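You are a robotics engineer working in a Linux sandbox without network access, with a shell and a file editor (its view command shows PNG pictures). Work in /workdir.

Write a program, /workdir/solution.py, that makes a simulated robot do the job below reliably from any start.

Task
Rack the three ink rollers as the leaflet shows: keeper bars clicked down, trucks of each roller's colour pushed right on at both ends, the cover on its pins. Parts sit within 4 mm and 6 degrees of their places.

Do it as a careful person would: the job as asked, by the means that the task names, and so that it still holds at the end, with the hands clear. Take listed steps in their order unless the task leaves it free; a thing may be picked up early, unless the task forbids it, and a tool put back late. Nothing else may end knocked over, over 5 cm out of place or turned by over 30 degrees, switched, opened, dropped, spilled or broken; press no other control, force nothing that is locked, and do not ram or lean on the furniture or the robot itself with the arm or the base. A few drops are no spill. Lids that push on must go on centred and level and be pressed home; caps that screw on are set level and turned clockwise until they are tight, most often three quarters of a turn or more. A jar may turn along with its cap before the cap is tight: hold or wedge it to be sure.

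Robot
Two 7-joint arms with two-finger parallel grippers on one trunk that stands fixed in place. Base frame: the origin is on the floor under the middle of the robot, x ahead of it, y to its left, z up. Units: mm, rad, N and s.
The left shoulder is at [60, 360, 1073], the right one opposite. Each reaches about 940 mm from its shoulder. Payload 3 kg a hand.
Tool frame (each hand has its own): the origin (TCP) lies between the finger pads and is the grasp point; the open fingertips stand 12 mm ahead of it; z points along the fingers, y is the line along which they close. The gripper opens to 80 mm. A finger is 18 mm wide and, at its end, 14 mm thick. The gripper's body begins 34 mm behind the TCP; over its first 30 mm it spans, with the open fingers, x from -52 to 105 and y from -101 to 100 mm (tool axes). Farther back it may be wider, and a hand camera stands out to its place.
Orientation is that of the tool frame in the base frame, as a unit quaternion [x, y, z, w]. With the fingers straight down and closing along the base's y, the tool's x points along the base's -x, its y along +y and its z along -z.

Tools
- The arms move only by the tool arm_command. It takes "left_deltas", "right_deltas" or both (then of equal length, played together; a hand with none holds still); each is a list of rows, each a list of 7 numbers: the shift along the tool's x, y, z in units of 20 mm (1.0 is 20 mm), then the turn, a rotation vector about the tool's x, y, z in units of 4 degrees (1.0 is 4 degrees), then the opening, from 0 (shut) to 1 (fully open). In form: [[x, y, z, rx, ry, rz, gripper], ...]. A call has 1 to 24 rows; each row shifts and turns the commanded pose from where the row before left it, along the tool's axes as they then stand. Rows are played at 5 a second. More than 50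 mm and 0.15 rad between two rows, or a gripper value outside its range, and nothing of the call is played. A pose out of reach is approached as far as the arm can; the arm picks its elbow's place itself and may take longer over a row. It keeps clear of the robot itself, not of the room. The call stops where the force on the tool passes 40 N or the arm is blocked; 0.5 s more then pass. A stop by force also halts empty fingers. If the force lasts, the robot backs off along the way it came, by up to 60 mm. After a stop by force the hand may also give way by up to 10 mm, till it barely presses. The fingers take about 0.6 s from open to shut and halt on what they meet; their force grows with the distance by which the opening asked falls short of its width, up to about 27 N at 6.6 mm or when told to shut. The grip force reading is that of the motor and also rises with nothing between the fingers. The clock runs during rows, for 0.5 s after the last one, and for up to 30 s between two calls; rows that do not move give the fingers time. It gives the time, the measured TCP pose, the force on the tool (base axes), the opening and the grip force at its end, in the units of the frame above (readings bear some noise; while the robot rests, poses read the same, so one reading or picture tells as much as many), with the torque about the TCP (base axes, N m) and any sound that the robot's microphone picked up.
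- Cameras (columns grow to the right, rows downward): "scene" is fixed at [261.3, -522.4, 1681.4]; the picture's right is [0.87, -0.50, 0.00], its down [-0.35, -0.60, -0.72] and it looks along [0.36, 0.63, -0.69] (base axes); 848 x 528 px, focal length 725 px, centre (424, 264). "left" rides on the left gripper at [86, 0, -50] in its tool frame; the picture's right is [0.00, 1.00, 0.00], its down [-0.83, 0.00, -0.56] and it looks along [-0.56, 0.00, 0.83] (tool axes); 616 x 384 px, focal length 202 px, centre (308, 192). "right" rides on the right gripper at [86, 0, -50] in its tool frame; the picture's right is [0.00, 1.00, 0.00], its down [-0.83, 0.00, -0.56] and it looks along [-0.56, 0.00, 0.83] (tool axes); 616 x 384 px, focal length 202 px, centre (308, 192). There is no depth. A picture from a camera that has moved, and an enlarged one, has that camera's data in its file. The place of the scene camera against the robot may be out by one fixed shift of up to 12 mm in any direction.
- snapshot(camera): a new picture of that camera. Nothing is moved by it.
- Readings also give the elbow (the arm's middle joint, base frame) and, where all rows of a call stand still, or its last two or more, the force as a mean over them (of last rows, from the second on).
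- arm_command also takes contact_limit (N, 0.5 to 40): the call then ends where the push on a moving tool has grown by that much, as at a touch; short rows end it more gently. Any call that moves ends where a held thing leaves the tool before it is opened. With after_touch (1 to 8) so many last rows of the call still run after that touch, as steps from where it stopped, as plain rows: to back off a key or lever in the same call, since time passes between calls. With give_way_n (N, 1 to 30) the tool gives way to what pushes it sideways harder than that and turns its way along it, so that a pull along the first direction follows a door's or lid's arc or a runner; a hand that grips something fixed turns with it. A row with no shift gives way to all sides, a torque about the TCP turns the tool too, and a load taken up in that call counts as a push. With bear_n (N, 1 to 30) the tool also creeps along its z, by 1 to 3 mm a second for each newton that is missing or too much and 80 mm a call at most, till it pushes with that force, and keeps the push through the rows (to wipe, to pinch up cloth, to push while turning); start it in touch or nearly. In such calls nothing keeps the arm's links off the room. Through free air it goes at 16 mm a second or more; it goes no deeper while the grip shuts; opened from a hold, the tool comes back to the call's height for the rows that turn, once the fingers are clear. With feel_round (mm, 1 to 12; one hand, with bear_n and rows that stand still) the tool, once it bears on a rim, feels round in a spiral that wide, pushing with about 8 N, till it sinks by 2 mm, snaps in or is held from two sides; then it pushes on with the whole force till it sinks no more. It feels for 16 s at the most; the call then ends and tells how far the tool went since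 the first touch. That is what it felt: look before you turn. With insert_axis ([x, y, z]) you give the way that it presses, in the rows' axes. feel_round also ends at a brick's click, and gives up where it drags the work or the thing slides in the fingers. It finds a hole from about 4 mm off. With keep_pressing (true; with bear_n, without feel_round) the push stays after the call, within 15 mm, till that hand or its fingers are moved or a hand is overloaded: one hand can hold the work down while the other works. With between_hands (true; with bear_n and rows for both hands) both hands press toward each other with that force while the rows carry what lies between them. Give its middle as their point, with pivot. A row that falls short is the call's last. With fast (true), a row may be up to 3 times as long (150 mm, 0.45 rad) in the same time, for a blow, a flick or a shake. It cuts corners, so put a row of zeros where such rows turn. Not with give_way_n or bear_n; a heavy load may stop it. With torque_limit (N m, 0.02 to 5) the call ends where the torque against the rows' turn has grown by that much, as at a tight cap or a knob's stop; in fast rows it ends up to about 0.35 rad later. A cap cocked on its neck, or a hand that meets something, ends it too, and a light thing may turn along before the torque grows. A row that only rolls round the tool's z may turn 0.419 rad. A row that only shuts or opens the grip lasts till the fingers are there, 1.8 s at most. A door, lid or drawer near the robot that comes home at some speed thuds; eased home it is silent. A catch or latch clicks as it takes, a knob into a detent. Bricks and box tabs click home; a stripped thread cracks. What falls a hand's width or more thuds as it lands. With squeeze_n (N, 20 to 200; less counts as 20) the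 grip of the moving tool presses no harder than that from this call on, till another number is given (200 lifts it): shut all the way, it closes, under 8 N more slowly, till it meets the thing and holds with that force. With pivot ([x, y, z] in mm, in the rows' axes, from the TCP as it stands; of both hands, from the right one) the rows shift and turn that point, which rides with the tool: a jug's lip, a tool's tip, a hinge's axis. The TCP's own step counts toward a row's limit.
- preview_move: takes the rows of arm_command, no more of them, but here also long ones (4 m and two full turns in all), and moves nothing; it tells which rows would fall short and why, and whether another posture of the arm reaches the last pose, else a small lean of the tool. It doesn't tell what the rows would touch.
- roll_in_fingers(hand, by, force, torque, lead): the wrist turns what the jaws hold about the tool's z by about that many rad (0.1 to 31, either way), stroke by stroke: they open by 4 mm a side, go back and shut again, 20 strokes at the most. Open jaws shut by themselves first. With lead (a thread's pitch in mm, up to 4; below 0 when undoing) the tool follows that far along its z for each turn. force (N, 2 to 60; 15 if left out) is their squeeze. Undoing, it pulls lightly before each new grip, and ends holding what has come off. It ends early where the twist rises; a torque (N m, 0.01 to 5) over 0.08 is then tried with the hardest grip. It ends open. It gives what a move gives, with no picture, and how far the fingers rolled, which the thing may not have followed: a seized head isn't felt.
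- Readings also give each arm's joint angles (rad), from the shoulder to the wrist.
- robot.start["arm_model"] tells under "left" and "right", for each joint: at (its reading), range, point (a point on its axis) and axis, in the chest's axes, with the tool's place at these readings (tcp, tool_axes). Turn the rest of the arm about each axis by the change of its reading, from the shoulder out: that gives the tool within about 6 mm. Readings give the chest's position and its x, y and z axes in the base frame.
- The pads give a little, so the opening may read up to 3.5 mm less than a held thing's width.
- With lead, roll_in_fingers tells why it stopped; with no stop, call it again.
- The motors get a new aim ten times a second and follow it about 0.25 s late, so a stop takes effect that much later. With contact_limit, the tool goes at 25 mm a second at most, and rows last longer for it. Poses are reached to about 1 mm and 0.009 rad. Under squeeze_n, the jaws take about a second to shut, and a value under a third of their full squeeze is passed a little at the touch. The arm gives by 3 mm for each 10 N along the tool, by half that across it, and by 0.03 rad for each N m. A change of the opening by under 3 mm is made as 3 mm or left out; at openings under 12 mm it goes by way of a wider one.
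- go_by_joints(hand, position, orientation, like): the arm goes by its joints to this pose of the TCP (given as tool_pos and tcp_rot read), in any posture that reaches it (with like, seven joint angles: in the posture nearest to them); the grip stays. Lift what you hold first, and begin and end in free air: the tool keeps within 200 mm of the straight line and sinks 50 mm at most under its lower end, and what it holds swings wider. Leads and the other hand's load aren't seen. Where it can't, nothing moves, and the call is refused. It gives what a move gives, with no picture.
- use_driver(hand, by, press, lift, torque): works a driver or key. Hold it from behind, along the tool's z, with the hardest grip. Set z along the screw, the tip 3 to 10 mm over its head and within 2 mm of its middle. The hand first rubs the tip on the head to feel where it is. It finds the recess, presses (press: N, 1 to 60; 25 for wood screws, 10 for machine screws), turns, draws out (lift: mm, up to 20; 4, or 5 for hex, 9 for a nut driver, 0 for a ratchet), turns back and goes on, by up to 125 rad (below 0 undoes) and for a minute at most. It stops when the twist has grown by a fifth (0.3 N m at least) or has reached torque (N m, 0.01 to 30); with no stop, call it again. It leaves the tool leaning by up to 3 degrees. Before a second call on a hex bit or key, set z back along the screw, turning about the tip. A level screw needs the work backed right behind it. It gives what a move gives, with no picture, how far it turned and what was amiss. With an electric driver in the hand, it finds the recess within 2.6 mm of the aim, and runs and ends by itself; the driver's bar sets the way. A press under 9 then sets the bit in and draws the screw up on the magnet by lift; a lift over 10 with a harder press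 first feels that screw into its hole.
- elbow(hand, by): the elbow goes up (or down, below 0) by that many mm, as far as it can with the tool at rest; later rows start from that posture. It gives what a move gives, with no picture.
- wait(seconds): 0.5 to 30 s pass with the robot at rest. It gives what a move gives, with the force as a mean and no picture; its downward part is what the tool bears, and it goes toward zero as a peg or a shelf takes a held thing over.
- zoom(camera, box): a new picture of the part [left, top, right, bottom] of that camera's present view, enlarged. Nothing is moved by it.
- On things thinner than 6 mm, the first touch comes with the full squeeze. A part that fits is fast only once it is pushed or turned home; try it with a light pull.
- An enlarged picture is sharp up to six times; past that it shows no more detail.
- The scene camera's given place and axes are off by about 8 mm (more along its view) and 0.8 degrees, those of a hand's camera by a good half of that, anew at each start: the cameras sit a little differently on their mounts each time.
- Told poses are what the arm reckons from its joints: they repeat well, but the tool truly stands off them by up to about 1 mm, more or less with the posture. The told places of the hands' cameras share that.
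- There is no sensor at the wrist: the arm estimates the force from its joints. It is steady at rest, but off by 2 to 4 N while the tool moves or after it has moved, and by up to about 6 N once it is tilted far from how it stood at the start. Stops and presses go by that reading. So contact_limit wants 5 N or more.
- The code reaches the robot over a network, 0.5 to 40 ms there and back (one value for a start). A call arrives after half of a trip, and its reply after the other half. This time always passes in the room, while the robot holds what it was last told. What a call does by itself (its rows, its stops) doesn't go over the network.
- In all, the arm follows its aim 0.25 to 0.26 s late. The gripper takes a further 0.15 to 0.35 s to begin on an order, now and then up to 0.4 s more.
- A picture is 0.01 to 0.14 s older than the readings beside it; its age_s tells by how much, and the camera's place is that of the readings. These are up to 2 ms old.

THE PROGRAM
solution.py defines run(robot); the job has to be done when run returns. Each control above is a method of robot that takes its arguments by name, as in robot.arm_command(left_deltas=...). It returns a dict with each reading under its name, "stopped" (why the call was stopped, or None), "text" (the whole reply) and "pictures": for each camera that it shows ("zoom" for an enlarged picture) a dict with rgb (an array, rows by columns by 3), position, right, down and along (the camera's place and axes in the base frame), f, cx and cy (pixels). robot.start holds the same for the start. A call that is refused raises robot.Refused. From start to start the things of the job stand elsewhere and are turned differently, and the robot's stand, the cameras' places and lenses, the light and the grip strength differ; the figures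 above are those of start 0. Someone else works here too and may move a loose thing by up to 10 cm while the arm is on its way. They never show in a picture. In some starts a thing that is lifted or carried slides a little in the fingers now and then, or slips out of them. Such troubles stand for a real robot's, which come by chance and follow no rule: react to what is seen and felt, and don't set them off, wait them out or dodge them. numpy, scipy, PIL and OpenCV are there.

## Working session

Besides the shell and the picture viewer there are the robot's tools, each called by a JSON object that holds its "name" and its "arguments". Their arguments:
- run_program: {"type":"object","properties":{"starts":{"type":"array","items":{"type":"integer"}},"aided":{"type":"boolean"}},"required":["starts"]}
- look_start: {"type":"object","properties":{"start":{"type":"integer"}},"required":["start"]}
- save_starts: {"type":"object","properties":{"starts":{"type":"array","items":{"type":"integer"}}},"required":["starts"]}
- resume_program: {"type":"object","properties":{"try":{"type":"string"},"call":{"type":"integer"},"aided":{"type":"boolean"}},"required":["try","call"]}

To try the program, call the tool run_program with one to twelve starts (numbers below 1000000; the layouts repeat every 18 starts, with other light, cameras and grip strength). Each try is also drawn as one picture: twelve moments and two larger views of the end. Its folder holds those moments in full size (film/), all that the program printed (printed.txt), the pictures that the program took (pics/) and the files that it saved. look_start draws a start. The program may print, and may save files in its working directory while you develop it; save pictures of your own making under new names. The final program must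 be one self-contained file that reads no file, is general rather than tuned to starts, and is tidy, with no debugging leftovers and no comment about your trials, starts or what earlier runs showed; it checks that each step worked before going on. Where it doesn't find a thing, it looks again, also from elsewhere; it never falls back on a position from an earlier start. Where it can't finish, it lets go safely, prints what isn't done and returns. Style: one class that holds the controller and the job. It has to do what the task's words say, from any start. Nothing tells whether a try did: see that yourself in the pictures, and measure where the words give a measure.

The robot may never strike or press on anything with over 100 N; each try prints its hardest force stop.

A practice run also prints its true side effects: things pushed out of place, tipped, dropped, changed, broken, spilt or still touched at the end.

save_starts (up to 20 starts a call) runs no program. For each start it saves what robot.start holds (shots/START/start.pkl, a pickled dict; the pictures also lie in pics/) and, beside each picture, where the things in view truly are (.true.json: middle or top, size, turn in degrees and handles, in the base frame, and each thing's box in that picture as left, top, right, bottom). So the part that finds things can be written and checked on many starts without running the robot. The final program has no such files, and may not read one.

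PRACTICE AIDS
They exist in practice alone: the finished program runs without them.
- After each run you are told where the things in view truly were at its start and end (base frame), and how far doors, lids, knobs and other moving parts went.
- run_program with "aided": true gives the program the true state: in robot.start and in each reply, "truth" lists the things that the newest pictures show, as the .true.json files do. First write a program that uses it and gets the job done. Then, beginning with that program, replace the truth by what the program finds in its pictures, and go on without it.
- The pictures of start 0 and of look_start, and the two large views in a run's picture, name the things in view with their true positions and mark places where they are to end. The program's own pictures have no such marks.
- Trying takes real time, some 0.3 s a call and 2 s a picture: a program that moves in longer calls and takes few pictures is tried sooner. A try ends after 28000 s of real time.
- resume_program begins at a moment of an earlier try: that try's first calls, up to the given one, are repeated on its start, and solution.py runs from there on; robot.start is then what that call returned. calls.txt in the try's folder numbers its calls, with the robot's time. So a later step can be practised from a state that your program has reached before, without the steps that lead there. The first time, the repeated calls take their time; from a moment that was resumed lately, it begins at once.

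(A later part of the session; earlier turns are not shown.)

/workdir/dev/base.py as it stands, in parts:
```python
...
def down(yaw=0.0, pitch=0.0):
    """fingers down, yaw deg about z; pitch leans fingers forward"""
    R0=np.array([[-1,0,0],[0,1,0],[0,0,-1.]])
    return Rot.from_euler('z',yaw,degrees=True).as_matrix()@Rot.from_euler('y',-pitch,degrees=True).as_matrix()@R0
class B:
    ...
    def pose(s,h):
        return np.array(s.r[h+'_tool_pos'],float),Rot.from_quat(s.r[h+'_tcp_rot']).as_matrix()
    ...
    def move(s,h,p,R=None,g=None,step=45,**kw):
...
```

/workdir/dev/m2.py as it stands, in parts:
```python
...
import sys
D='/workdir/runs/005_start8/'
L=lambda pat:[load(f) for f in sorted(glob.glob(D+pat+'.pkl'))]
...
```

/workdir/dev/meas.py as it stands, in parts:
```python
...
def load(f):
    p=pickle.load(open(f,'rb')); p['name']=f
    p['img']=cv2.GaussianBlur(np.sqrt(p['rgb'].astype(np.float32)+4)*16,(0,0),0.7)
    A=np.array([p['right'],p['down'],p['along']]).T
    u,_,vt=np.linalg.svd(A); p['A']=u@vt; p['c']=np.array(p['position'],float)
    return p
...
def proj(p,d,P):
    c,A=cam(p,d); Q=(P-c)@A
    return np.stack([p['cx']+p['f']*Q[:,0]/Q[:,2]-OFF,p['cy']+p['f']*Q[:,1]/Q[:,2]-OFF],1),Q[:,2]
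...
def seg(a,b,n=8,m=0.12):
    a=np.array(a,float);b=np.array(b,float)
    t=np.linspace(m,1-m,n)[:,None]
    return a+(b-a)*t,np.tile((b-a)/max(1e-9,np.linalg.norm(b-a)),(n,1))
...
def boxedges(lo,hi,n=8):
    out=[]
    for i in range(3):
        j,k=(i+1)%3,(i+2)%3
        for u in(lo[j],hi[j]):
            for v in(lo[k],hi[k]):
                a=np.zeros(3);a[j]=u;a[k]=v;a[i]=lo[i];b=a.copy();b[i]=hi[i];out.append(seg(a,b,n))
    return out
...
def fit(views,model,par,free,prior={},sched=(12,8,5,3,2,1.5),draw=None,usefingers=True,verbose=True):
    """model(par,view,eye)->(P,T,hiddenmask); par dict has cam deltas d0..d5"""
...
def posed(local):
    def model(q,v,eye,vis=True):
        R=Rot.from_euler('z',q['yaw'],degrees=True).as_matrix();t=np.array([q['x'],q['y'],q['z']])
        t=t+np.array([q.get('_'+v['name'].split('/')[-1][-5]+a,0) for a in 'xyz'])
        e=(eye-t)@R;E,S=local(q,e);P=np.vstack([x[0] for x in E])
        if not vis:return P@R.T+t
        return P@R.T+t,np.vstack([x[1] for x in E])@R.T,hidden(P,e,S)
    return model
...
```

View /workdir/tmp/a.png

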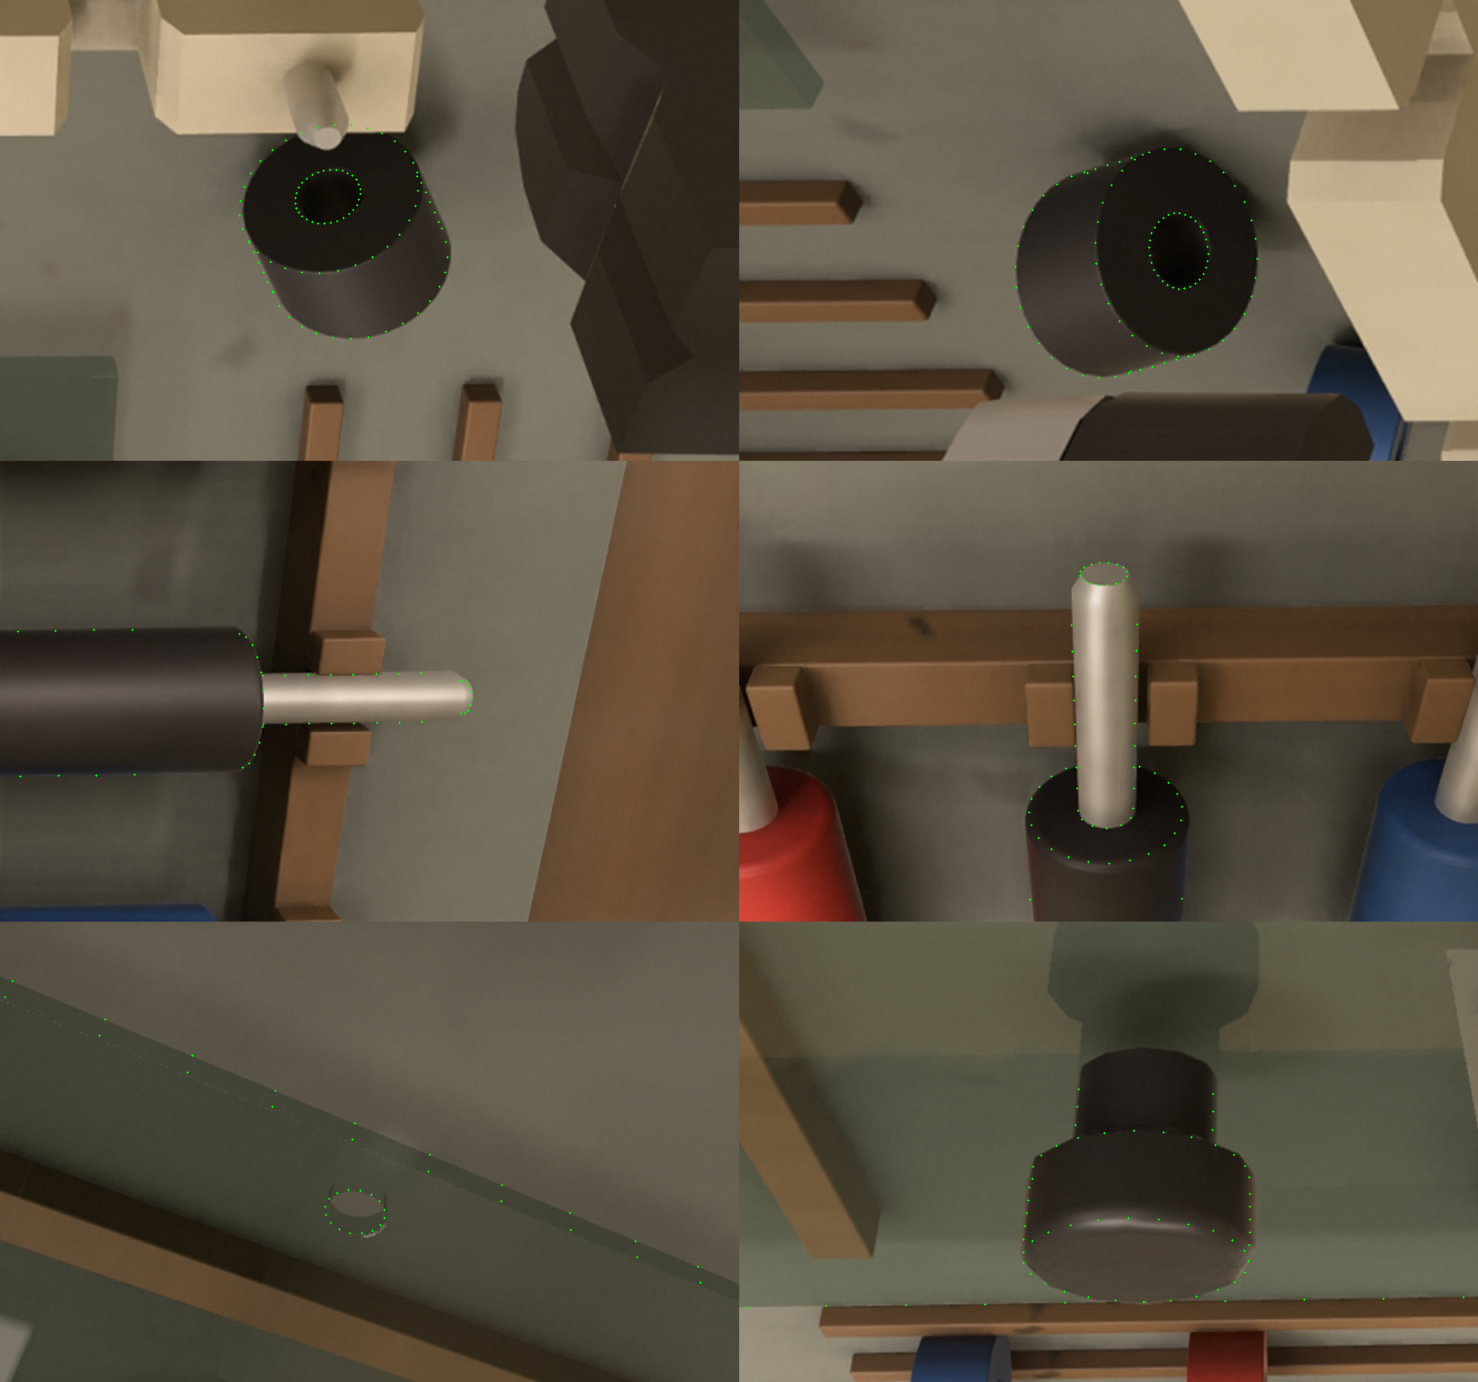

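```bash
cd /workdir/dev; cat > m3.py <<'E'
from meas import *
D='/workdir/runs/004_start8/'
L=lambda pat:[load(f) for f in sorted(glob.glob(D+pat+'.pkl'))]
cams=['l%d'%i for i in range(6)]
par=pickle.load(open('/workdir/tmp/par.pkl','rb'))
par.update(z=752,L=92,yi=76.5,yo=90.5,H=66,sx=56,sw=5.25,sb=51,ch=2,cv=3,px=78,py=83.5,pr=3,ph=72,pt=75,pr2=1.5,bt=12)
par=fit(L('rack*'),posed(rack),par,cams+['x','y','z','yaw'],sched=(3,1.5))
d=np.array([par[k] for k in cams])*[1,1,1,.01,.01,.01]
V=[load(D+f'fing_{g}_0.pkl') for g in (80,48,20,0)]
for v in V+L('rack?'):
    t,R=v['tool'];print(np.round((v['c']-t)@R,2),np.round(Rot.from_matrix(R.T@v['A']).as_euler('xyz',degrees=True),2),v['gap'])
pts=dict(A=[(376,49),(361,48),(347,48),(331,45)],B=[(320,163),(323,161),(324,160),(324,157)],C=[(331,165),(332,161),(335,160),(335,158)],D=[(378,240),(361,238),(351,237),(341,235)],E=[(340,52),(325,51),(308,49),(295,48)],F=[(277,163),(277,162),(280,161),(281,160)],G=[(265,168),(268,166),(272,165),(268,163)],G2=[(55,330),(60,330),(115,325),(140,325)],H=[(442,236),(426,236),(418,234),(397,235)])
for k,uv in pts.items():
    def res(x):
        return np.concatenate([proj(v,d,(v['tool'][0]+v['tool'][1]@(x*[1,-1,1]-[0,v['gap']/2,0]))[None])[0][0]-u for v,u in zip(V,uv)])
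    r=least_squares(res,[0,5,0]);print(k,np.round(r.x,2),np.round(abs(r.fun).max(),1))
pickle.dump({k:par[k] for k in cams},open('/workdir/tmp/C4.pkl','wb'))
E
time python3 m3.py
```

```text
{'l0': -0.2, 'l1': -0.6, 'l2': -3.73, 'l3': 0.47, 'l4': 0.65, 'l5': 1.09, 'x': 601.98, 'y': 159.17, 'z': 751.94, 'yaw': -0.08}
rack0:489,0.35 rack1:485,0.29 rack2:482,0.32 rack3:523,0.27 rack4:522,0.29 rack5:468,0.36 rack6:481,0.29 rack7:449,0.24 rackL0:330,0.44 rackL1:209,0.29 rackL2:260,0.30 rackL3:250,0.23 rackL4:294,0.24 rackL5:461,0.24 rackL6:247,0.33 rackL7:214,0.21 rackR0:352,0.28 rackR1:263,0.48 rackR2:205,0.23 rackR3:304,0.23 rackR4:252,0.24 rackR5:253,0.33 rackR6:281,0.20 rackR7:223,0.39
[ 86.2  -0.8 -50.2] [-3.416e+01  2.000e-02  9.002e+01] 79.9
[ 86.2  -0.7 -50.2] [-3.416e+01  2.000e-02  9.002e+01] 48.1
[ 86.2  -0.8 -50.2] [-3.416e+01  2.000e-02  9.002e+01] 20.0
[ 86.2  -0.7 -50.2] [-3.416e+01  2.000e-02  9.002e+01] 0.0
[ 86.12  -0.84 -50.11] [-3.415e+01  4.000e-02  9.006e+01] 79.9
[ 87.11   0.2  -50.22] [-3.424e+01 -3.000e-02  9.012e+01] 79.9
[ 85.18   0.24 -50.74] [-3.422e+01 -6.000e-02  9.010e+01] 79.9
[ 86.77  -1.05 -50.17] [-3.414e+01  5.000e-02  8.988e+01] 79.9
[ 85.42  -0.56 -50.51] [-3.419e+01 -6.000e-02  9.001e+01] 79.9
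[ 85.42   0.17 -50.  ] [-3.417e+01 -6.000e-02  8.997e+01] 79.9
[ 87.21  -0.34 -50.54] [-3.422e+01  1.000e-02  8.997e+01] 79.9
[ 85.86  -0.92 -50.03] [-3.422e+01  4.000e-02  8.998e+01] 79.9
A [11.1   8.74  8.28] 2.0
B [11.05  8.82 -6.56] 4.3
C [11.09  7.64 -6.69] 3.9
D [-6.41  7.88 -6.19] 3.7
E [10.56 13.49  8.4 ] 4.0
F [11.01 13.62 -6.6 ] 4.4
G [10.64 14.77 -6.83] 1.9
G2 [ 13.63  24.37 -23.38] 19.9
H [-7.85  0.45 -5.32] 2.0
real	0m7.451s
user	0m8.452s
sys	0m0.108s
```

```bash
cd /workdir; cat dev/base.py > solution.py; cat >> solution.py <<'E'
def run(robot):
    b=B(robot)
    b.move('right',[450,-400,1050],down())
    b.move('left',[620,250,900],down(-90))
    p0,R0=b.pose('left')
    def rep(tag):
        z=robot.zoom(camera='left',box=[250,150,350,210]); p=z['pictures']['zoom']
        t,R=b.pose('left')
        print(tag,np.round(t-p0,1),'cam',np.round(p['position']-R0@[86,0,-50]-p0,1),np.round((p['position']-t)@R,1),b.r['left_joint angles'],b.r['left_force'])
        return z
    z=rep('0');print({k:v for k,v in z.items() if k!='pictures'})
    for i in range(2):
        b.r=robot.wait(seconds=0.5); rep('w')
    for ax in range(2):
      for d in [0.4]*5+[-0.4]*5:
        v=np.zeros(3);v[ax]=d
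        b.r=robot.arm_command(left_deltas=[list(R0.T@v/20)+[0,0,0,1]])
        rep(f'{ax} {d}')
    for k in range(4):
        v=np.array([0,0,30.])*(-1)**k
        b.r=robot.arm_command(left_deltas=[list(R0.T@v/20)+[0,0,0,1]]); rep('z')
        b.r=robot.wait(seconds=0.5); rep('w')
    print(robot.snapshot(camera='left').keys())
    print(robot.preview_move(left_deltas=[[20,0,0,0,0,0,1]]))
    print(robot.preview_move(left_deltas=[[0,-20,0,0,0,0,1]]))
    print(robot.preview_move(left_deltas=[[-25,0,0,0,0,0,1]]))
    print([k for k in dir(robot) if k[0]!='_'])
E
```

```text
(no output)
```

{"name": "run_program", "arguments": {"starts": [8]}}

```text
start 8: the program ran to its end; ended at 29 s after 67 calls; force stops 0; side effects: none; picture: runs/006_start8/film.png
truly, at the start (base frame, mm): black ink roller middle [647.0, 434.0, 773.0], turned 0.0 degrees; black roller truck middle [705.0, 6.0, 766.0], turned 114.0 degrees; black roller truck middle [774.0, -115.0, 766.0], turned -90.0 degrees; red ink roller middle [647.0, 374.0, 773.0], turned 0.0 degrees; red roller truck middle [721.0, -115.0, 766.0], turned -90.0 degrees; red roller truck middle [774.0, -165.0, 766.0], turned -90.0 degrees; blue ink roller middle [647.0, 494.0, 773.0], turned 0.0 degrees; blue roller truck middle [721.0, -165.0, 766.0], turned -90.0 degrees; blue roller truck middle [758.0, 20.0, 766.0], turned 73.0 degrees; dust cover middle [592.0, -120.0, 774.0], turned -90.0 degrees; keeper bar middle [732.0, 160.0, 762.0], turned 0.0 degrees; keeper bar middle [777.0, 160.0, 762.0], turned 0.0 degrees; roller rack middle [602.0, 160.0, 789.0], turned -90.0 degrees; roller board middle [647.0, 160.0, 757.0], turned -90.0 degrees; roller leaflet middle [918.0, 168.0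, 873.0], turned -90.0 degrees
truly, at the end (base frame, mm): black ink roller middle [647.0, 434.0, 773.0], turned 0.0 degrees; black roller truck middle [705.0, 6.0, 766.0], turned 114.0 degrees; black roller truck middle [774.0, -115.0, 766.0], turned -90.0 degrees; red ink roller middle [647.0, 374.0, 773.0], turned 0.0 degrees; red roller truck middle [721.0, -115.0, 766.0], turned -90.0 degrees; red roller truck middle [774.0, -165.0, 766.0], turned -90.0 degrees; blue ink roller middle [647.0, 494.0, 773.0], turned 0.0 degrees; blue roller truck middle [721.0, -165.0, 766.0], turned -90.0 degrees; blue roller truck middle [758.0, 20.0, 766.0], turned 73.0 degrees; dust cover middle [592.0, -120.0, 774.0], turned -90.0 degrees; keeper bar middle [732.0, 160.0, 762.0], turned 0.0 degrees; keeper bar middle [777.0, 160.0, 762.0], turned 0.0 degrees; roller rack middle [602.0, 160.0, 789.0], turned -90.0 degrees; roller board middle [647.0, 160.0, 757.0], turned -90.0 degrees; roller leaflet middle [918.0, 168.0, 873.0], turned -90.0 degrees
 0.0, 2.142, 0.002, 0.696, -1.384] [-0.4, -0.2, 0.2]
1 -0.4 [-0.4  1.3  0.2] cam [-0.4  0.5  0.6] [ 85.1   0.4 -50.5] [0.192, 0.304, 0.002, 2.145, 0.002, 0.695, -1.382] [0.2, 0.2, 0.0]
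1 -0.4 [0.2 0.3 0.1] cam [ 0.1 -0.4  0.7] [ 85.2   0.3 -50.7] [0.192, 0.305, 0.002, 2.142, 0.0, 0.696, -1.381] [0.5, -0.4, 0.0]
1 -0.4 [0.3 0.3 0.1] cam [ 0.1 -0.4  0.7] [ 85.2   0.2 -50.7] [0.192, 0.305, 0.002, 2.142, 0.0, 0.696, -1.381] [0.7, -0.3, 0.0]
z [-0.4  0.6 30. ] cam [-0.5 -0.2 30.3] [ 85.1   0.3 -50.4] [0.19, 0.25, 0.003, 2.131, 0.0, 0.761, -1.381] [1.1, 0.0, -1.4]
w [-0.2  0.5 30. ] cam [-0.4 -0.2 30.3] [ 85.2   0.2 -50.4] [0.19, 0.25, 0.003, 2.131, 0.0, 0.761, -1.381] [1.0, -0.1, -1.6]
z [0.4 0.3 0.5] cam [ 0.1 -0.4  0.6] [ 85.2   0.2 -50.3] [0.187, 0.305, 0.007, 2.142, -0.002, 0.695, -1.379] [-0.6, 0.1, 0.1]
w [0.1 0.3 0.1] cam [-0.1 -0.4  0.2] [ 85.2   0.2 -50.2] [0.188, 0.305, 0.007, 2.142, -0.002, 0.695, -1.379] [-0.6, 0.0, 0.0]
z [-0.4  0.6 29.6] cam [-0.6 -0.1 30.1] [ 85.2   0.2 -50.6] [0.185, 0.25, 0.009, 2.133, -0.002, 0.761, -1.379] [0.5, -1.3, 0.5]
w [-0.3  0.3 30. ] cam [-0.4 -0.4 30.5] [ 85.2   0.3 -50.6] [0.185, 0.25, 0.009, 2.131, -0.002, 0.761, -1.379] [-0.1, -1.4, 0.6]
z [0.5 0.  0.6] cam [-0.1 -0.8  0.9] [ 85.1  -0.1 -50.5] [0.183, 0.305, 0.01, 2.142, -0.003, 0.696, -1.377] [-0.7, 1.4, 1.0]
w [0.3 0.1 0.2] cam [-0.3 -0.8  0.5] [ 85.   -0.2 -50.4] [0.183, 0.305, 0.01, 2.142, -0.003, 0.696, -1.377] [-0.8, 1.7, 0.8]
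dict_keys(['stopped', 'text', 'taken', 'pictures'])
{'stopped': None, 'text': 'every row is in reach', 'every row is in reach': '', 'pictures': {}}
{'stopped': None, 'text': 'left hand would fall short: row 1 (row 1: joint 2, 4 at its end (1 is at the shoulder); short by 70.0 mm and 0.0 rad; another posture of the arm reaches the last pose)', 'left hand would fall short': 'row 1 (row 1: joint 2, 4 at its end (1 is at the shoulder); short by 70.0 mm and 0.0 rad; another posture of the arm reaches the last pose)', 'pictures': {}}
{'stopped': None, 'text': 'left hand would fall short: row 1 (row 1: the arm is stretched; short by 29.0 mm and 0.0 rad; no clear posture reaches the last pose from here; it does with the tool turned by [-0.367, -0.367, 0.0] rad about the base axes)', 'left hand would fall short': 'row 1 (row 1: the arm is stretched; short by 29.0 mm and 0.0 rad; no clear posture reaches the last pose from here; it does with the tool turned by [-0.367, -0.367, 0.0] rad about the base axes)', 'pictures': {}}
['Refused', 'start']
```

```bash
cd /workdir; head -26 runs/006_start8/printed.txt | cut -c1-170
```

```text
right to [ 450 -400 1050] err [-1.1  0.  -0.7] F [2.0, 1.2, -1.6] pics []
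left to [620 250 900] err [-0.3 -0.4  0.2] F [-1.2, -0.1, 0.6] pics []
0 [0. 0. 0.] cam [ 0.5 -0.9  0.5] [ 85.1   0.5 -50.5] [0.194, 0.307, 0.002, 2.14, 0.0, 0.7, -1.384] [-1.2, -0.1, 0.6]
{'stopped': None, 'text': '6.16 times; it has an f, cx and cy of its own', '6.16 times; it has an f, cx and cy of its own': ''}
w [-0.1  0.2  0.2] cam [-0.3 -0.5  0.4] [ 85.2   0.2 -50.3] [0.194, 0.304, 0.002, 2.142, 0.002, 0.696, -1.381] [-0.5, -0.3, 0.5]
w [-0.1  0.2  0.1] cam [-0.3 -0.5  0.3] [ 85.2   0.2 -50.3] [0.194, 0.304, 0.002, 2.142, 0.002, 0.696, -1.381] [-0.7, -0.4, 0.4]
0 0.4 [-0.1  0.2  0.1] cam [-0.3 -0.5  0.3] [ 85.2   0.2 -50.3] [0.194, 0.305, 0.002, 2.142, 0.002, 0.696, -1.381] [-0.6, -0.2, 0.2]
0 0.4 [0.6 0.7 0.1] cam [0.6 0.1 0.2] [ 85.3   0.4 -50.2] [0.192, 0.307, 0.002, 2.14, 0.002, 0.696, -1.382] [0.0, -0.5, 0.5]
0 0.4 [0.6 0.6 0.2] cam [0.6 0.  0.3] [ 85.3   0.4 -50.2] [0.192, 0.305, 0.002, 2.14, 0.002, 0.696, -1.382] [-0.2, -0.4, 0.6]
0 0.4 [ 1.4 -0.2  0.2] cam [ 1.3 -0.9  0.5] [ 85.2   0.3 -50.4] [0.194, 0.309, 0.002, 2.136, 0.0, 0.698, -1.381] [0.0, 0.2, 0.3]
0 0.4 [2.  0.5 0.2] cam [ 1.9 -0.5  0.2] [ 84.9   0.3 -50.1] [0.192, 0.309, 0.002, 2.135, 0.002, 0.698, -1.382] [-0.1, 0.0, 0.2]
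0 -0.4 [2.  0.4 0.3] cam [ 1.9 -0.5  0.3] [ 85.    0.3 -50.1] [0.192, 0.309, 0.002, 2.135, 0.002, 0.698, -1.382] [0.1, 0.3, 0.2]
0 -0.4 [ 1.3 -0.1  0.2] cam [ 1.  -0.8  0.3] [ 85.2   0.1 -50.2] [0.194, 0.309, 0.002, 2.138, 0.002, 0.698, -1.381] [-0.3, -0.7, 0.3]
0 -0.4 [1.6 0.2 0.1] cam [ 1.4 -0.4  0.2] [ 85.3   0.2 -50.2] [0.192, 0.309, 0.002, 2.136, 0.002, 0.698, -1.381] [0.4, 0.0, 0.5]
0 -0.4 [0.2 0.7 0.2] cam [ 0.2 -0.4  0.4] [ 84.8   0.5 -50.4] [0.192, 0.305, 0.002, 2.142, 0.0, 0.695, -1.381] [-0.1, 0.2, 0.5]
0 -0.4 [0.2 0.7 0. ] cam [ 0.1 -0.4  0.2] [ 84.8   0.3 -50.3] [0.192, 0.305, 0.002, 2.142, 0.002, 0.696, -1.381] [-0.4, 0.1, 0.6]
1 0.4 [0.1 0.7 0. ] cam [ 0.1 -0.4  0.2] [ 84.8   0.4 -50.3] [0.192, 0.305, 0.002, 2.142, 0.002, 0.696, -1.381] [-0.2, 0.2, 0.5]
1 0.4 [0.2 0.7 0.1] cam [ 0.1 -0.4  0.2] [ 84.8   0.3 -50.2] [0.192, 0.305, 0.002, 2.142, 0.002, 0.696, -1.381] [-0.2, 0.2, 0.5]
1 0.4 [-0.4  1.4  0.1] cam [-0.6  0.7  0.5] [ 85.2   0.2 -50.5] [0.192, 0.304, 0.002, 2.145, 0.002, 0.695, -1.382] [-0.5, -0.1, 0.5]
1 0.4 [0.4 2.  0. ] cam [0.3 1.2 0.4] [ 85.1   0.3 -50.5] [0.19, 0.305, 0.0, 2.142, 0.002, 0.696, -1.384] [-0.3, -0.4, 0.4]
1 0.4 [0.4 1.9 0. ] cam [0.3 1.1 0.4] [ 85.1   0.3 -50.5] [0.19, 0.305, 0.0, 2.142, 0.002, 0.696, -1.384] [-0.2, -0.3, 0.5]
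1 -0.4 [0.4 1.9 0.1] cam [0.3 1.1 0.4] [ 85.1   0.3 -50.4] [0.19, 0.305, 0.0, 2.142, 0.002, 0.696, -1.384] [-0.3, -0.1, 0.3]
1 -0.4 [0.4 2.  0. ] cam [0.3 1.1 0.4] [ 85.    0.3 -50.5] [0.19, 0.305, 0.0, 2.142, 0.002, 0.696, -1.384] [-0.4, -0.2, 0.2]
1 -0.4 [-0.4  1.3  0.2] cam [-0.4  0.5  0.6] [ 85.1   0.4 -50.5] [0.192, 0.304, 0.002, 2.145, 0.002, 0.695, -1.382] [0.2, 0.2, 0.0]
1 -0.4 [0.2 0.3 0.1] cam [ 0.1 -0.4  0.7] [ 85.2   0.3 -50.7] [0.192, 0.305, 0.002, 2.142, 0.0, 0.696, -1.381] [0.5, -0.4, 0.0]
1 -0.4 [0.3 0.3 0.1] cam [ 0.1 -0.4  0.7] [ 85.2   0.2 -50.7] [0.192, 0.305, 0.002, 2.142, 0.0, 0.696, -1.381] [0.7, -0.3, 0.0]
```

```bash
cd /workdir/dev; cat > m4.py <<'E'
from meas import *
import json
fs=sorted(glob.glob('/workdir/runs/006_start8/pics/*zoom.png'))[:23]
im0=cv2.imread(fs[0],0).astype(np.float32);j0=json.load(open(fs[0][:-4]+'.json'))
P=np.array([[602,243.5,818.]])
def pr(j):
    d=P[0]-j['position'];z=d@j['along'];return np.array([j['cx']+j['f']*(d@j['right'])/z,j['cy']+j['f']*(d@j['down'])/z]),z
for f in fs:
    im=cv2.imread(f,0).astype(np.float32);j=json.load(open(f[:-4]+'.json'))
    w=np.eye(2,3,dtype=np.float32);_,w=cv2.findTransformECC(im0,im,w,cv2.MOTION_TRANSLATION)
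    print(np.round(w[:,2]*pr(j)[1]/j['f'],2),np.round((pr(j)[0]-pr(j0)[0])*pr(j)[1]/j['f'],2),end=' | ')
print()
V=[load(f) for f in glob.glob('/workdir/runs/00[45]_start8/*.pkl')]
A=[];b=[]
for v in V:
    t,R=v['tool'];A.append(np.hstack([R,np.eye(3)]));b.append(v['c']-t)
x=np.linalg.lstsq(np.vstack(A),np.concatenate(b),rcond=None)[0];print(x,(np.vstack(A)@x-np.concatenate(b)).reshape(-1,3).std(0))
print(np.mean([Rot.from_matrix(v['tool'][1].T@v['A']).as_euler('xyz',degrees=True) for v in V],0))
for s in range(0,18,2):
    st=pickle.load(open(f'/workdir/shots/{s}/start.pkl','rb'));o=[]
    for h in('left','right'):
        R=Rot.from_quat(st[h+'_tcp_rot']).as_matrix();p=st['pictures'][h];o+=[np.round(p['position']-R@[86.2,0,-50.2]-st[h+'_tool_pos'],1),p['f'],np.round(p['along']@R,3)]
    print(*o)
E
python3 m4.py
```

```text
[-0.  0.] [0. 0.] | [-0.18 -0.23] [0.12 0.2 ] | [-0.17 -0.22] [0.13 0.26] | [-0.16 -0.22] [0.14 0.26] | [-0.92  0.35] [-0.76  0.79] | [-0.96  0.22] [-0.79  0.66] | [-1.54 -0.47] [-1.5  -0.16] | [-0.47  0.06] [-2.13  0.31] | [-0.95 -0.  ] [-2.14  0.25] | [-1.57 -0.09] [-1.28  0.01] | [-1.75  0.01] [-1.63  0.4 ] | [-0.61  0.08] [-0.47  0.27] | [-0.42  0.21] [-0.31  0.39] | [-0.41  0.18] [-0.31  0.39] | [-0.42  0.17] [-0.31  0.39] | [0.11 0.86] [0.4  1.16] | [-0.64  1.38] [-0.36  1.64] | [-0.66  1.27] [-0.41  1.54] | [-0.68  1.25] [-0.41  1.55] | [-0.67  1.28] [-0.41  1.54] | [0.08 0.7 ] [0.24 0.9 ] | [-0.36  0.02] [-0.23  0.12] | [-0.44  0.05] [-0.26  0.11] | 
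[ 8.62445044e+01 -5.94515365e-02 -5.04376783e+01  9.75673577e-03
 -8.67197281e-01 -1.75279664e-01] [0.24853319 0.27843877 0.28181518]
[-3.41732486e+01  3.57344660e-03  9.00064838e+01]
[-0.3 -0.5  0.3] 202.4 [-0.563 -0.     0.826] [-0.2  0.6  0.4] 202.4 [-0.563 -0.001  0.826]
[ 0.9 -0.1  0. ] 202.4 [-0.562 -0.001  0.828] [-0.5 -0.4  0.5] 202.4 [-0.561 -0.001  0.828]
[ 4.1 -0.8 -5.1] 202.4 [-0.563  0.001  0.826] [-0.4 -0.2  0.6] 202.4 [-0.563  0.001  0.827]
[0.3 0.4 0.2] 202.4 [-0.562 -0.002  0.827] [ 0.2 -0.3  0.3] 202.4 [-0.563 -0.002  0.827]
[-0.1 -1.   0. ] 202.4 [-0.561 -0.     0.828] [-0.6  0.4  0.3] 202.4 [-0.561  0.001  0.828]
[0.1 0.8 0.2] 202.4 [-0.561  0.001  0.828] [ 0.5 -0.2  0.2] 202.4 [-0.561 -0.     0.828]
[0.8 0.7 0.2] 202.4 [-0.563 -0.     0.826] [ 0.3 -0.7  0.5] 202.4 [-0.564  0.     0.826]
[0.2 0.5 0.3] 202.4 [-0.561  0.001  0.828] [ 0.2 -0.1  0.4] 202.4 [-0.562  0.002  0.827]
[-1.   0.1  0. ] 202.4 [-0.563 -0.     0.826] [0.3 0.6 0.2] 202.4 [-0.563 -0.001  0.826]
```

```bash
cd /workdir/dev; cat > m5.py <<'E'
from meas import *
D='/workdir/runs/004_start8/'
NR=Rot.from_euler('xyz',[-34.17,0,90],degrees=True).as_matrix()
def L(pat):
    V=[load(f) for f in sorted(glob.glob(D+pat+'.pkl'))]
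    for v in V:
        t,R=v['tool'];v['c']=v['c']+[0,.87,.18]
    return V
cams=['l%d'%i for i in range(6)]
par=pickle.load(open('/workdir/tmp/par.pkl','rb'))
par.update(z=752,L=92,yi=76.5,yo=90.5,H=66,sx=56,sw=5.25,sb=51,ch=2,cv=3,px=78,py=83.5,pr=3,ph=72,pt=75,pr2=1.5,bt=12,y=160,yaw=0)
par=fit(L('rack*'),posed(rack),par,cams+['x','y','z'],sched=(3,1.5))
V=[v for v in L('fing*') if v['gap']>10]
for v in V:
    t,R=v['tool'];v['c']=t+R@[86.24,0,-50.44];v['A']=R@NR
def fing(q,v,eye,vis=True):
    g=v['gap']/2;E=[]
    S=[((q['xa'],1.5,q['za']),(q['xa'],8,q['za'])),
       ((q['xb'],q['yb'],7),(q['xb'],q['yb2'],-6)),
       ((q['xb'],q['ye'],7),(q['xb'],q['ye2'],-6)),
       ((q['xc'],9,q['zc']),(q['xc'],13.5,q['zc'])),
       ((9,q['yc'],q['zc']),(-7,q['yc2'],q['zc'])),
       ((q['xh'],1.5,q['zh']),(q['xh'],7,q['zh']))]
    for s in(-1,1):
        for a,b in S:E.append(seg(np.array(a)*[1,s,1]+[0,s*g,0],np.array(b)*[1,s,1]+[0,s*g,0],10,.05))
    t,R=v['tool'];P=np.vstack([e[0] for e in E])@R.T+t
    if not vis:return P
    return P,np.vstack([e[1] for e in E])@R.T,np.zeros(len(P),bool)
q=dict(par,xa=11,za=8.3,xb=11,yb=8.75,yb2=8.8,ye=13.5,ye2=13.6,xc=11,zc=-6.6,yc=7.7,yc2=7.8,xh=-7.8,zh=-5.3)
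q=fit(V,fing,q,'xa za xb yb yb2 ye ye2 xc zc yc yc2 xh zh l0 l4 l5'.split(),prior={'xa':1,'xc':1,'xh':1,'l4':.1},sched=(8,5,3,2),usefingers=False,draw=['80_','20_'])
E
python3 m5.py
```

```text
{'l0': -0.38, 'l1': -0.61, 'l2': -3.73, 'l3': 0.47, 'l4': 0.71, 'l5': 0.99, 'x': 602.0, 'y': 160.01, 'z': 752.13}
rack0:491,0.36 rack1:483,0.29 rack2:483,0.31 rack3:522,0.27 rack4:522,0.30 rack5:470,0.33 rack6:482,0.28 rack7:448,0.26 rackL0:330,0.40 rackL1:207,0.29 rackL2:259,0.30 rackL3:250,0.27 rackL4:293,0.23 rackL5:462,0.29 rackL6:246,0.34 rackL7:211,0.18 rackR0:351,0.25 rackR1:262,0.47 rackR2:205,0.31 rackR3:305,0.23 rackR4:252,0.24 rackR5:254,0.37 rackR6:282,0.23 rackR7:224,0.41
{'xa': 11.0, 'za': 8.16, 'xb': 8.98, 'yb': 9.35, 'yb2': 9.35, 'ye': 14.27, 'ye2': 14.3, 'xc': 9.11, 'zc': -5.84, 'yc': 7.97, 'yc2': 7.95, 'xh': -7.8, 'zh': -5.8, 'l0': -0.43, 'l4': 0.71, 'l5': 0.96}
fing_20_0:71,0.34 fing_20_2:65,0.33 fing_48_0:60,0.41 fing_48_2:57,0.34 fing_80_0:59,0.32 fing_80_2:56,0.19
```

View /workdir/tmp/a.png

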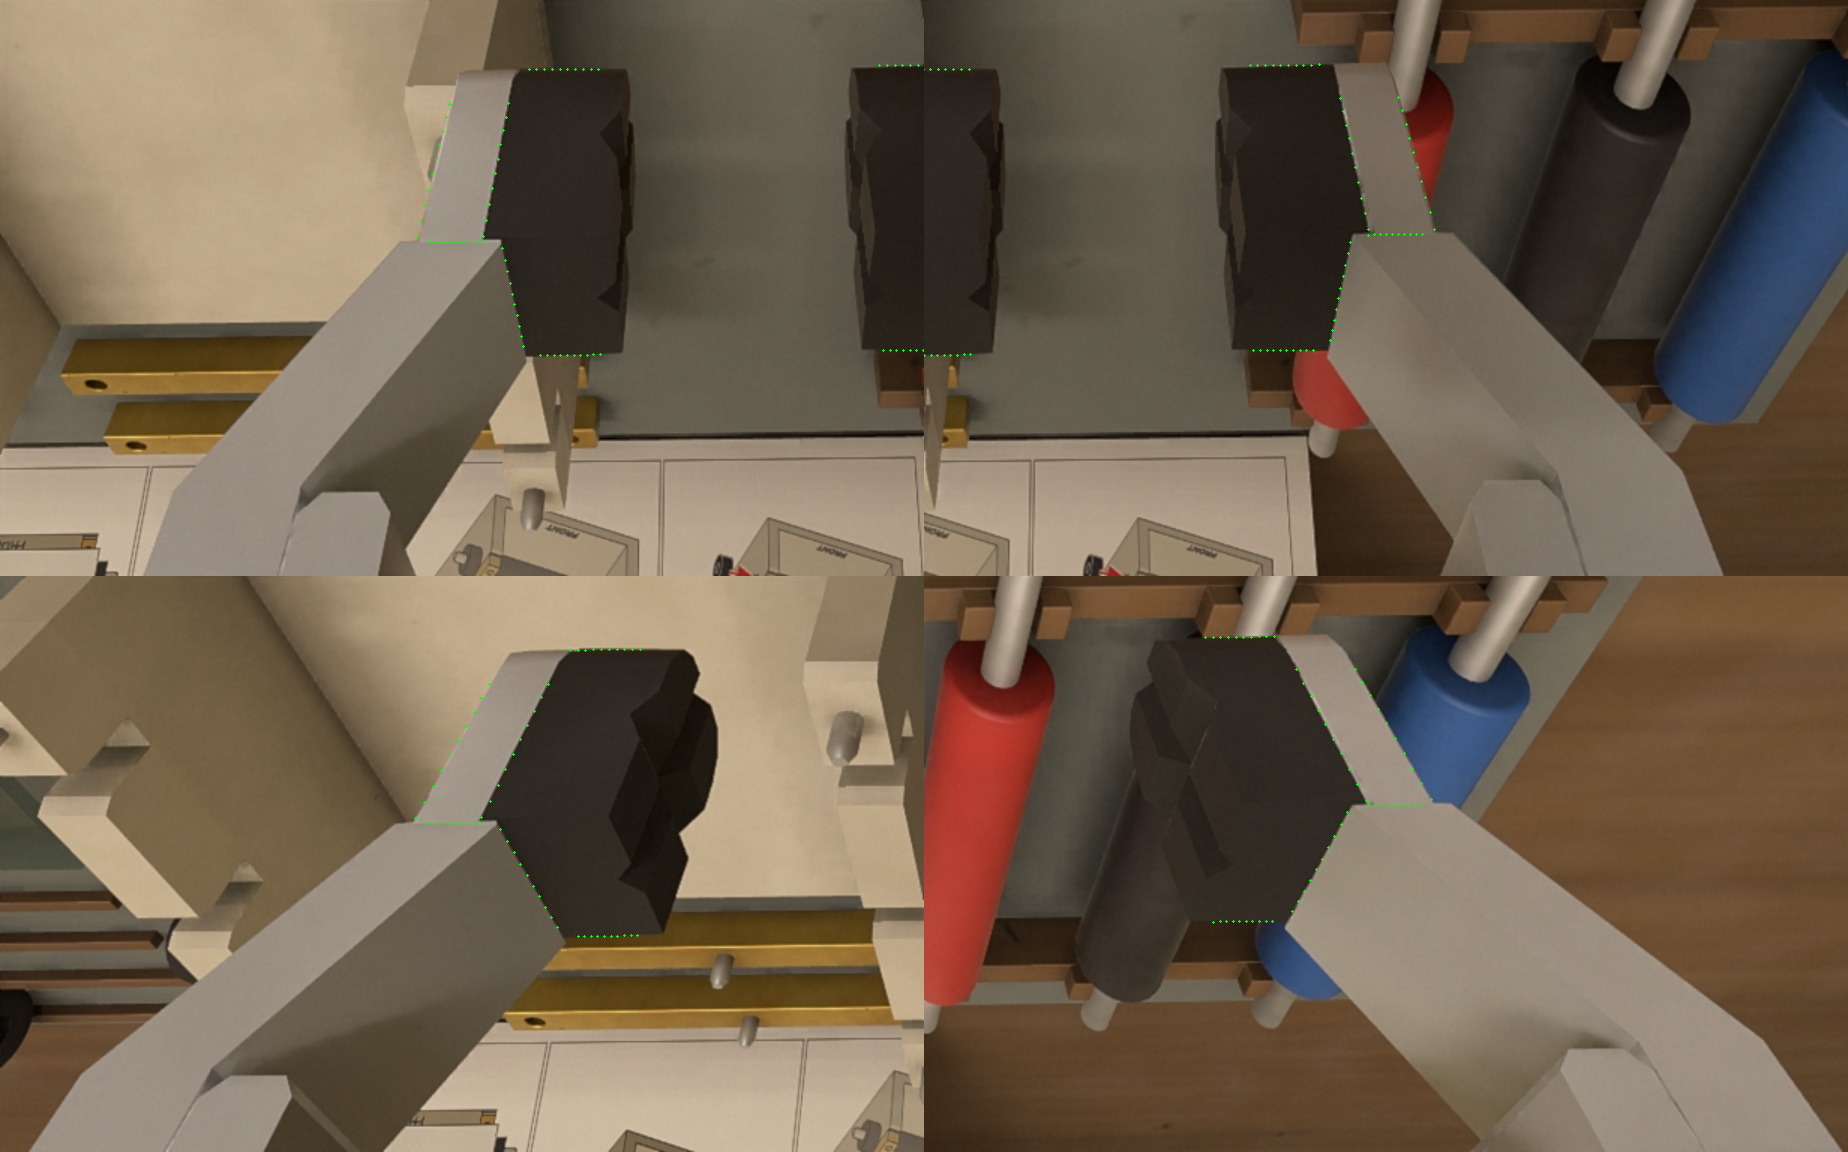

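```bash
cd /workdir/dev; cat > m6.py <<'E'
from meas import *
D='/workdir/runs/005_start8/'
def L(pat):
    V=[load(f) for f in sorted(glob.glob(D+pat+'.pkl'))]
    for v in V: v['c']=v['c']+[0,.87,.18]
    return V
C=pickle.load(open('/workdir/tmp/C4.pkl','rb'))
def leaf(q,e):
    a=np.radians(q['a']);u=np.array([np.cos(a),0,np.sin(a)]);y=np.array([0,q['w'],0]);o=np.array([0,0,0.])
    c=[o-y,o+y,o+y+u*q['h'],o-y+u*q['h']]
    return [seg(c[i],c[(i+1)%4],20) for i in range(1,4)],[]
q=fit(L('leaf?'),posed(leaf),dict(C,x=821.5,y=168,z=741,yaw=0,a=63,w=210,h=297),'x y yaw a w h'.split(),sched=(14,8,5,3,2))
def board(q,e):
    E=boxedges((-155,-390,-12),(155,390,0),30)
    return E,[('b',(-155,-390,-12),(155,390,0))]
def rails(q,e):
    E=[];S=[]
    for k in range(4):
        lo=(q['r%d'%k]-q['w'],q['y0'],0);hi=(q['r%d'%k]+q['w'],q['y1'],q['h']);E+=boxedges(lo,hi,8);S.append(('b',lo,hi))
    return E,S
fit(L('rail*'),posed(rails),dict(C,x=647,y=160,z=752,yaw=0,r0=60,r1=90,r2=113,r3=143,w=2.5,h=4,y0=-350,y1=-200),'r0 r1 r2 r3 w h y0 y1'.split(),sched=(14,8,5,3,2))
import json
def ortho(p,z,x0,x1,y0,y1,s):
    X,Y=np.meshgrid(np.arange(x1,x0,-s),np.arange(y1,y0,-s),indexing='ij');P=np.stack([X,Y,X*0+z],-1)-p['position']
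    d=P@p['along'];u=p['cx']+p['f']*(P@p['right'])/d;v=p['cy']+p['f']*(P@p['down'])/d
    return cv2.remap(p['rgb'],u.astype('f4'),v.astype('f4'),cv2.INTER_LINEAR)
ims=[]
for s,r in((10,(602,160)),(7,(652,210)),(17,(602,160)),(4,(602,210))):
    st=pickle.load(open(f'/workdir/shots/{s}/start.pkl','rb'))
    im=ortho(st['pictures']['scene'],752,r[0]-450,r[0]+350,r[1]-700,r[1]+700,1.6)
    for k in range(-400,400,100):cv2.putText(im,str(k),(0,int((350-k)/1.6)),0,.4,(0,255,0));cv2.line(im,(0,int((350-k)/1.6)),(875,int((350-k)/1.6)),(0,120,0))
    for k in range(-600,700,100):cv2.putText(im,str(k),(int((700-k)/1.6),495),0,.4,(0,255,0));cv2.line(im,(int((700-k)/1.6),0),(int((700-k)/1.6),500),(0,120,0))
    ims.append(im)
cv2.imwrite('/workdir/tmp/a.png',np.vstack([np.hstack(ims[:2]),np.hstack(ims[2:])])[...,::-1])
E
python3 m6.py
```

```text
{'x': 821.5, 'y': 168.0, 'yaw': 0.0, 'a': 63.0, 'w': 210.0, 'h': 297.0}

{'r0': 61.94, 'r1': 88.35, 'r2': 114.95, 'r3': 141.28, 'w': 2.75, 'h': 3.53, 'y0': -350.41, 'y1': -200.51}
rail0:250,0.40 rail1:234,0.32 rail2:254,0.55 rail3:269,0.57
```

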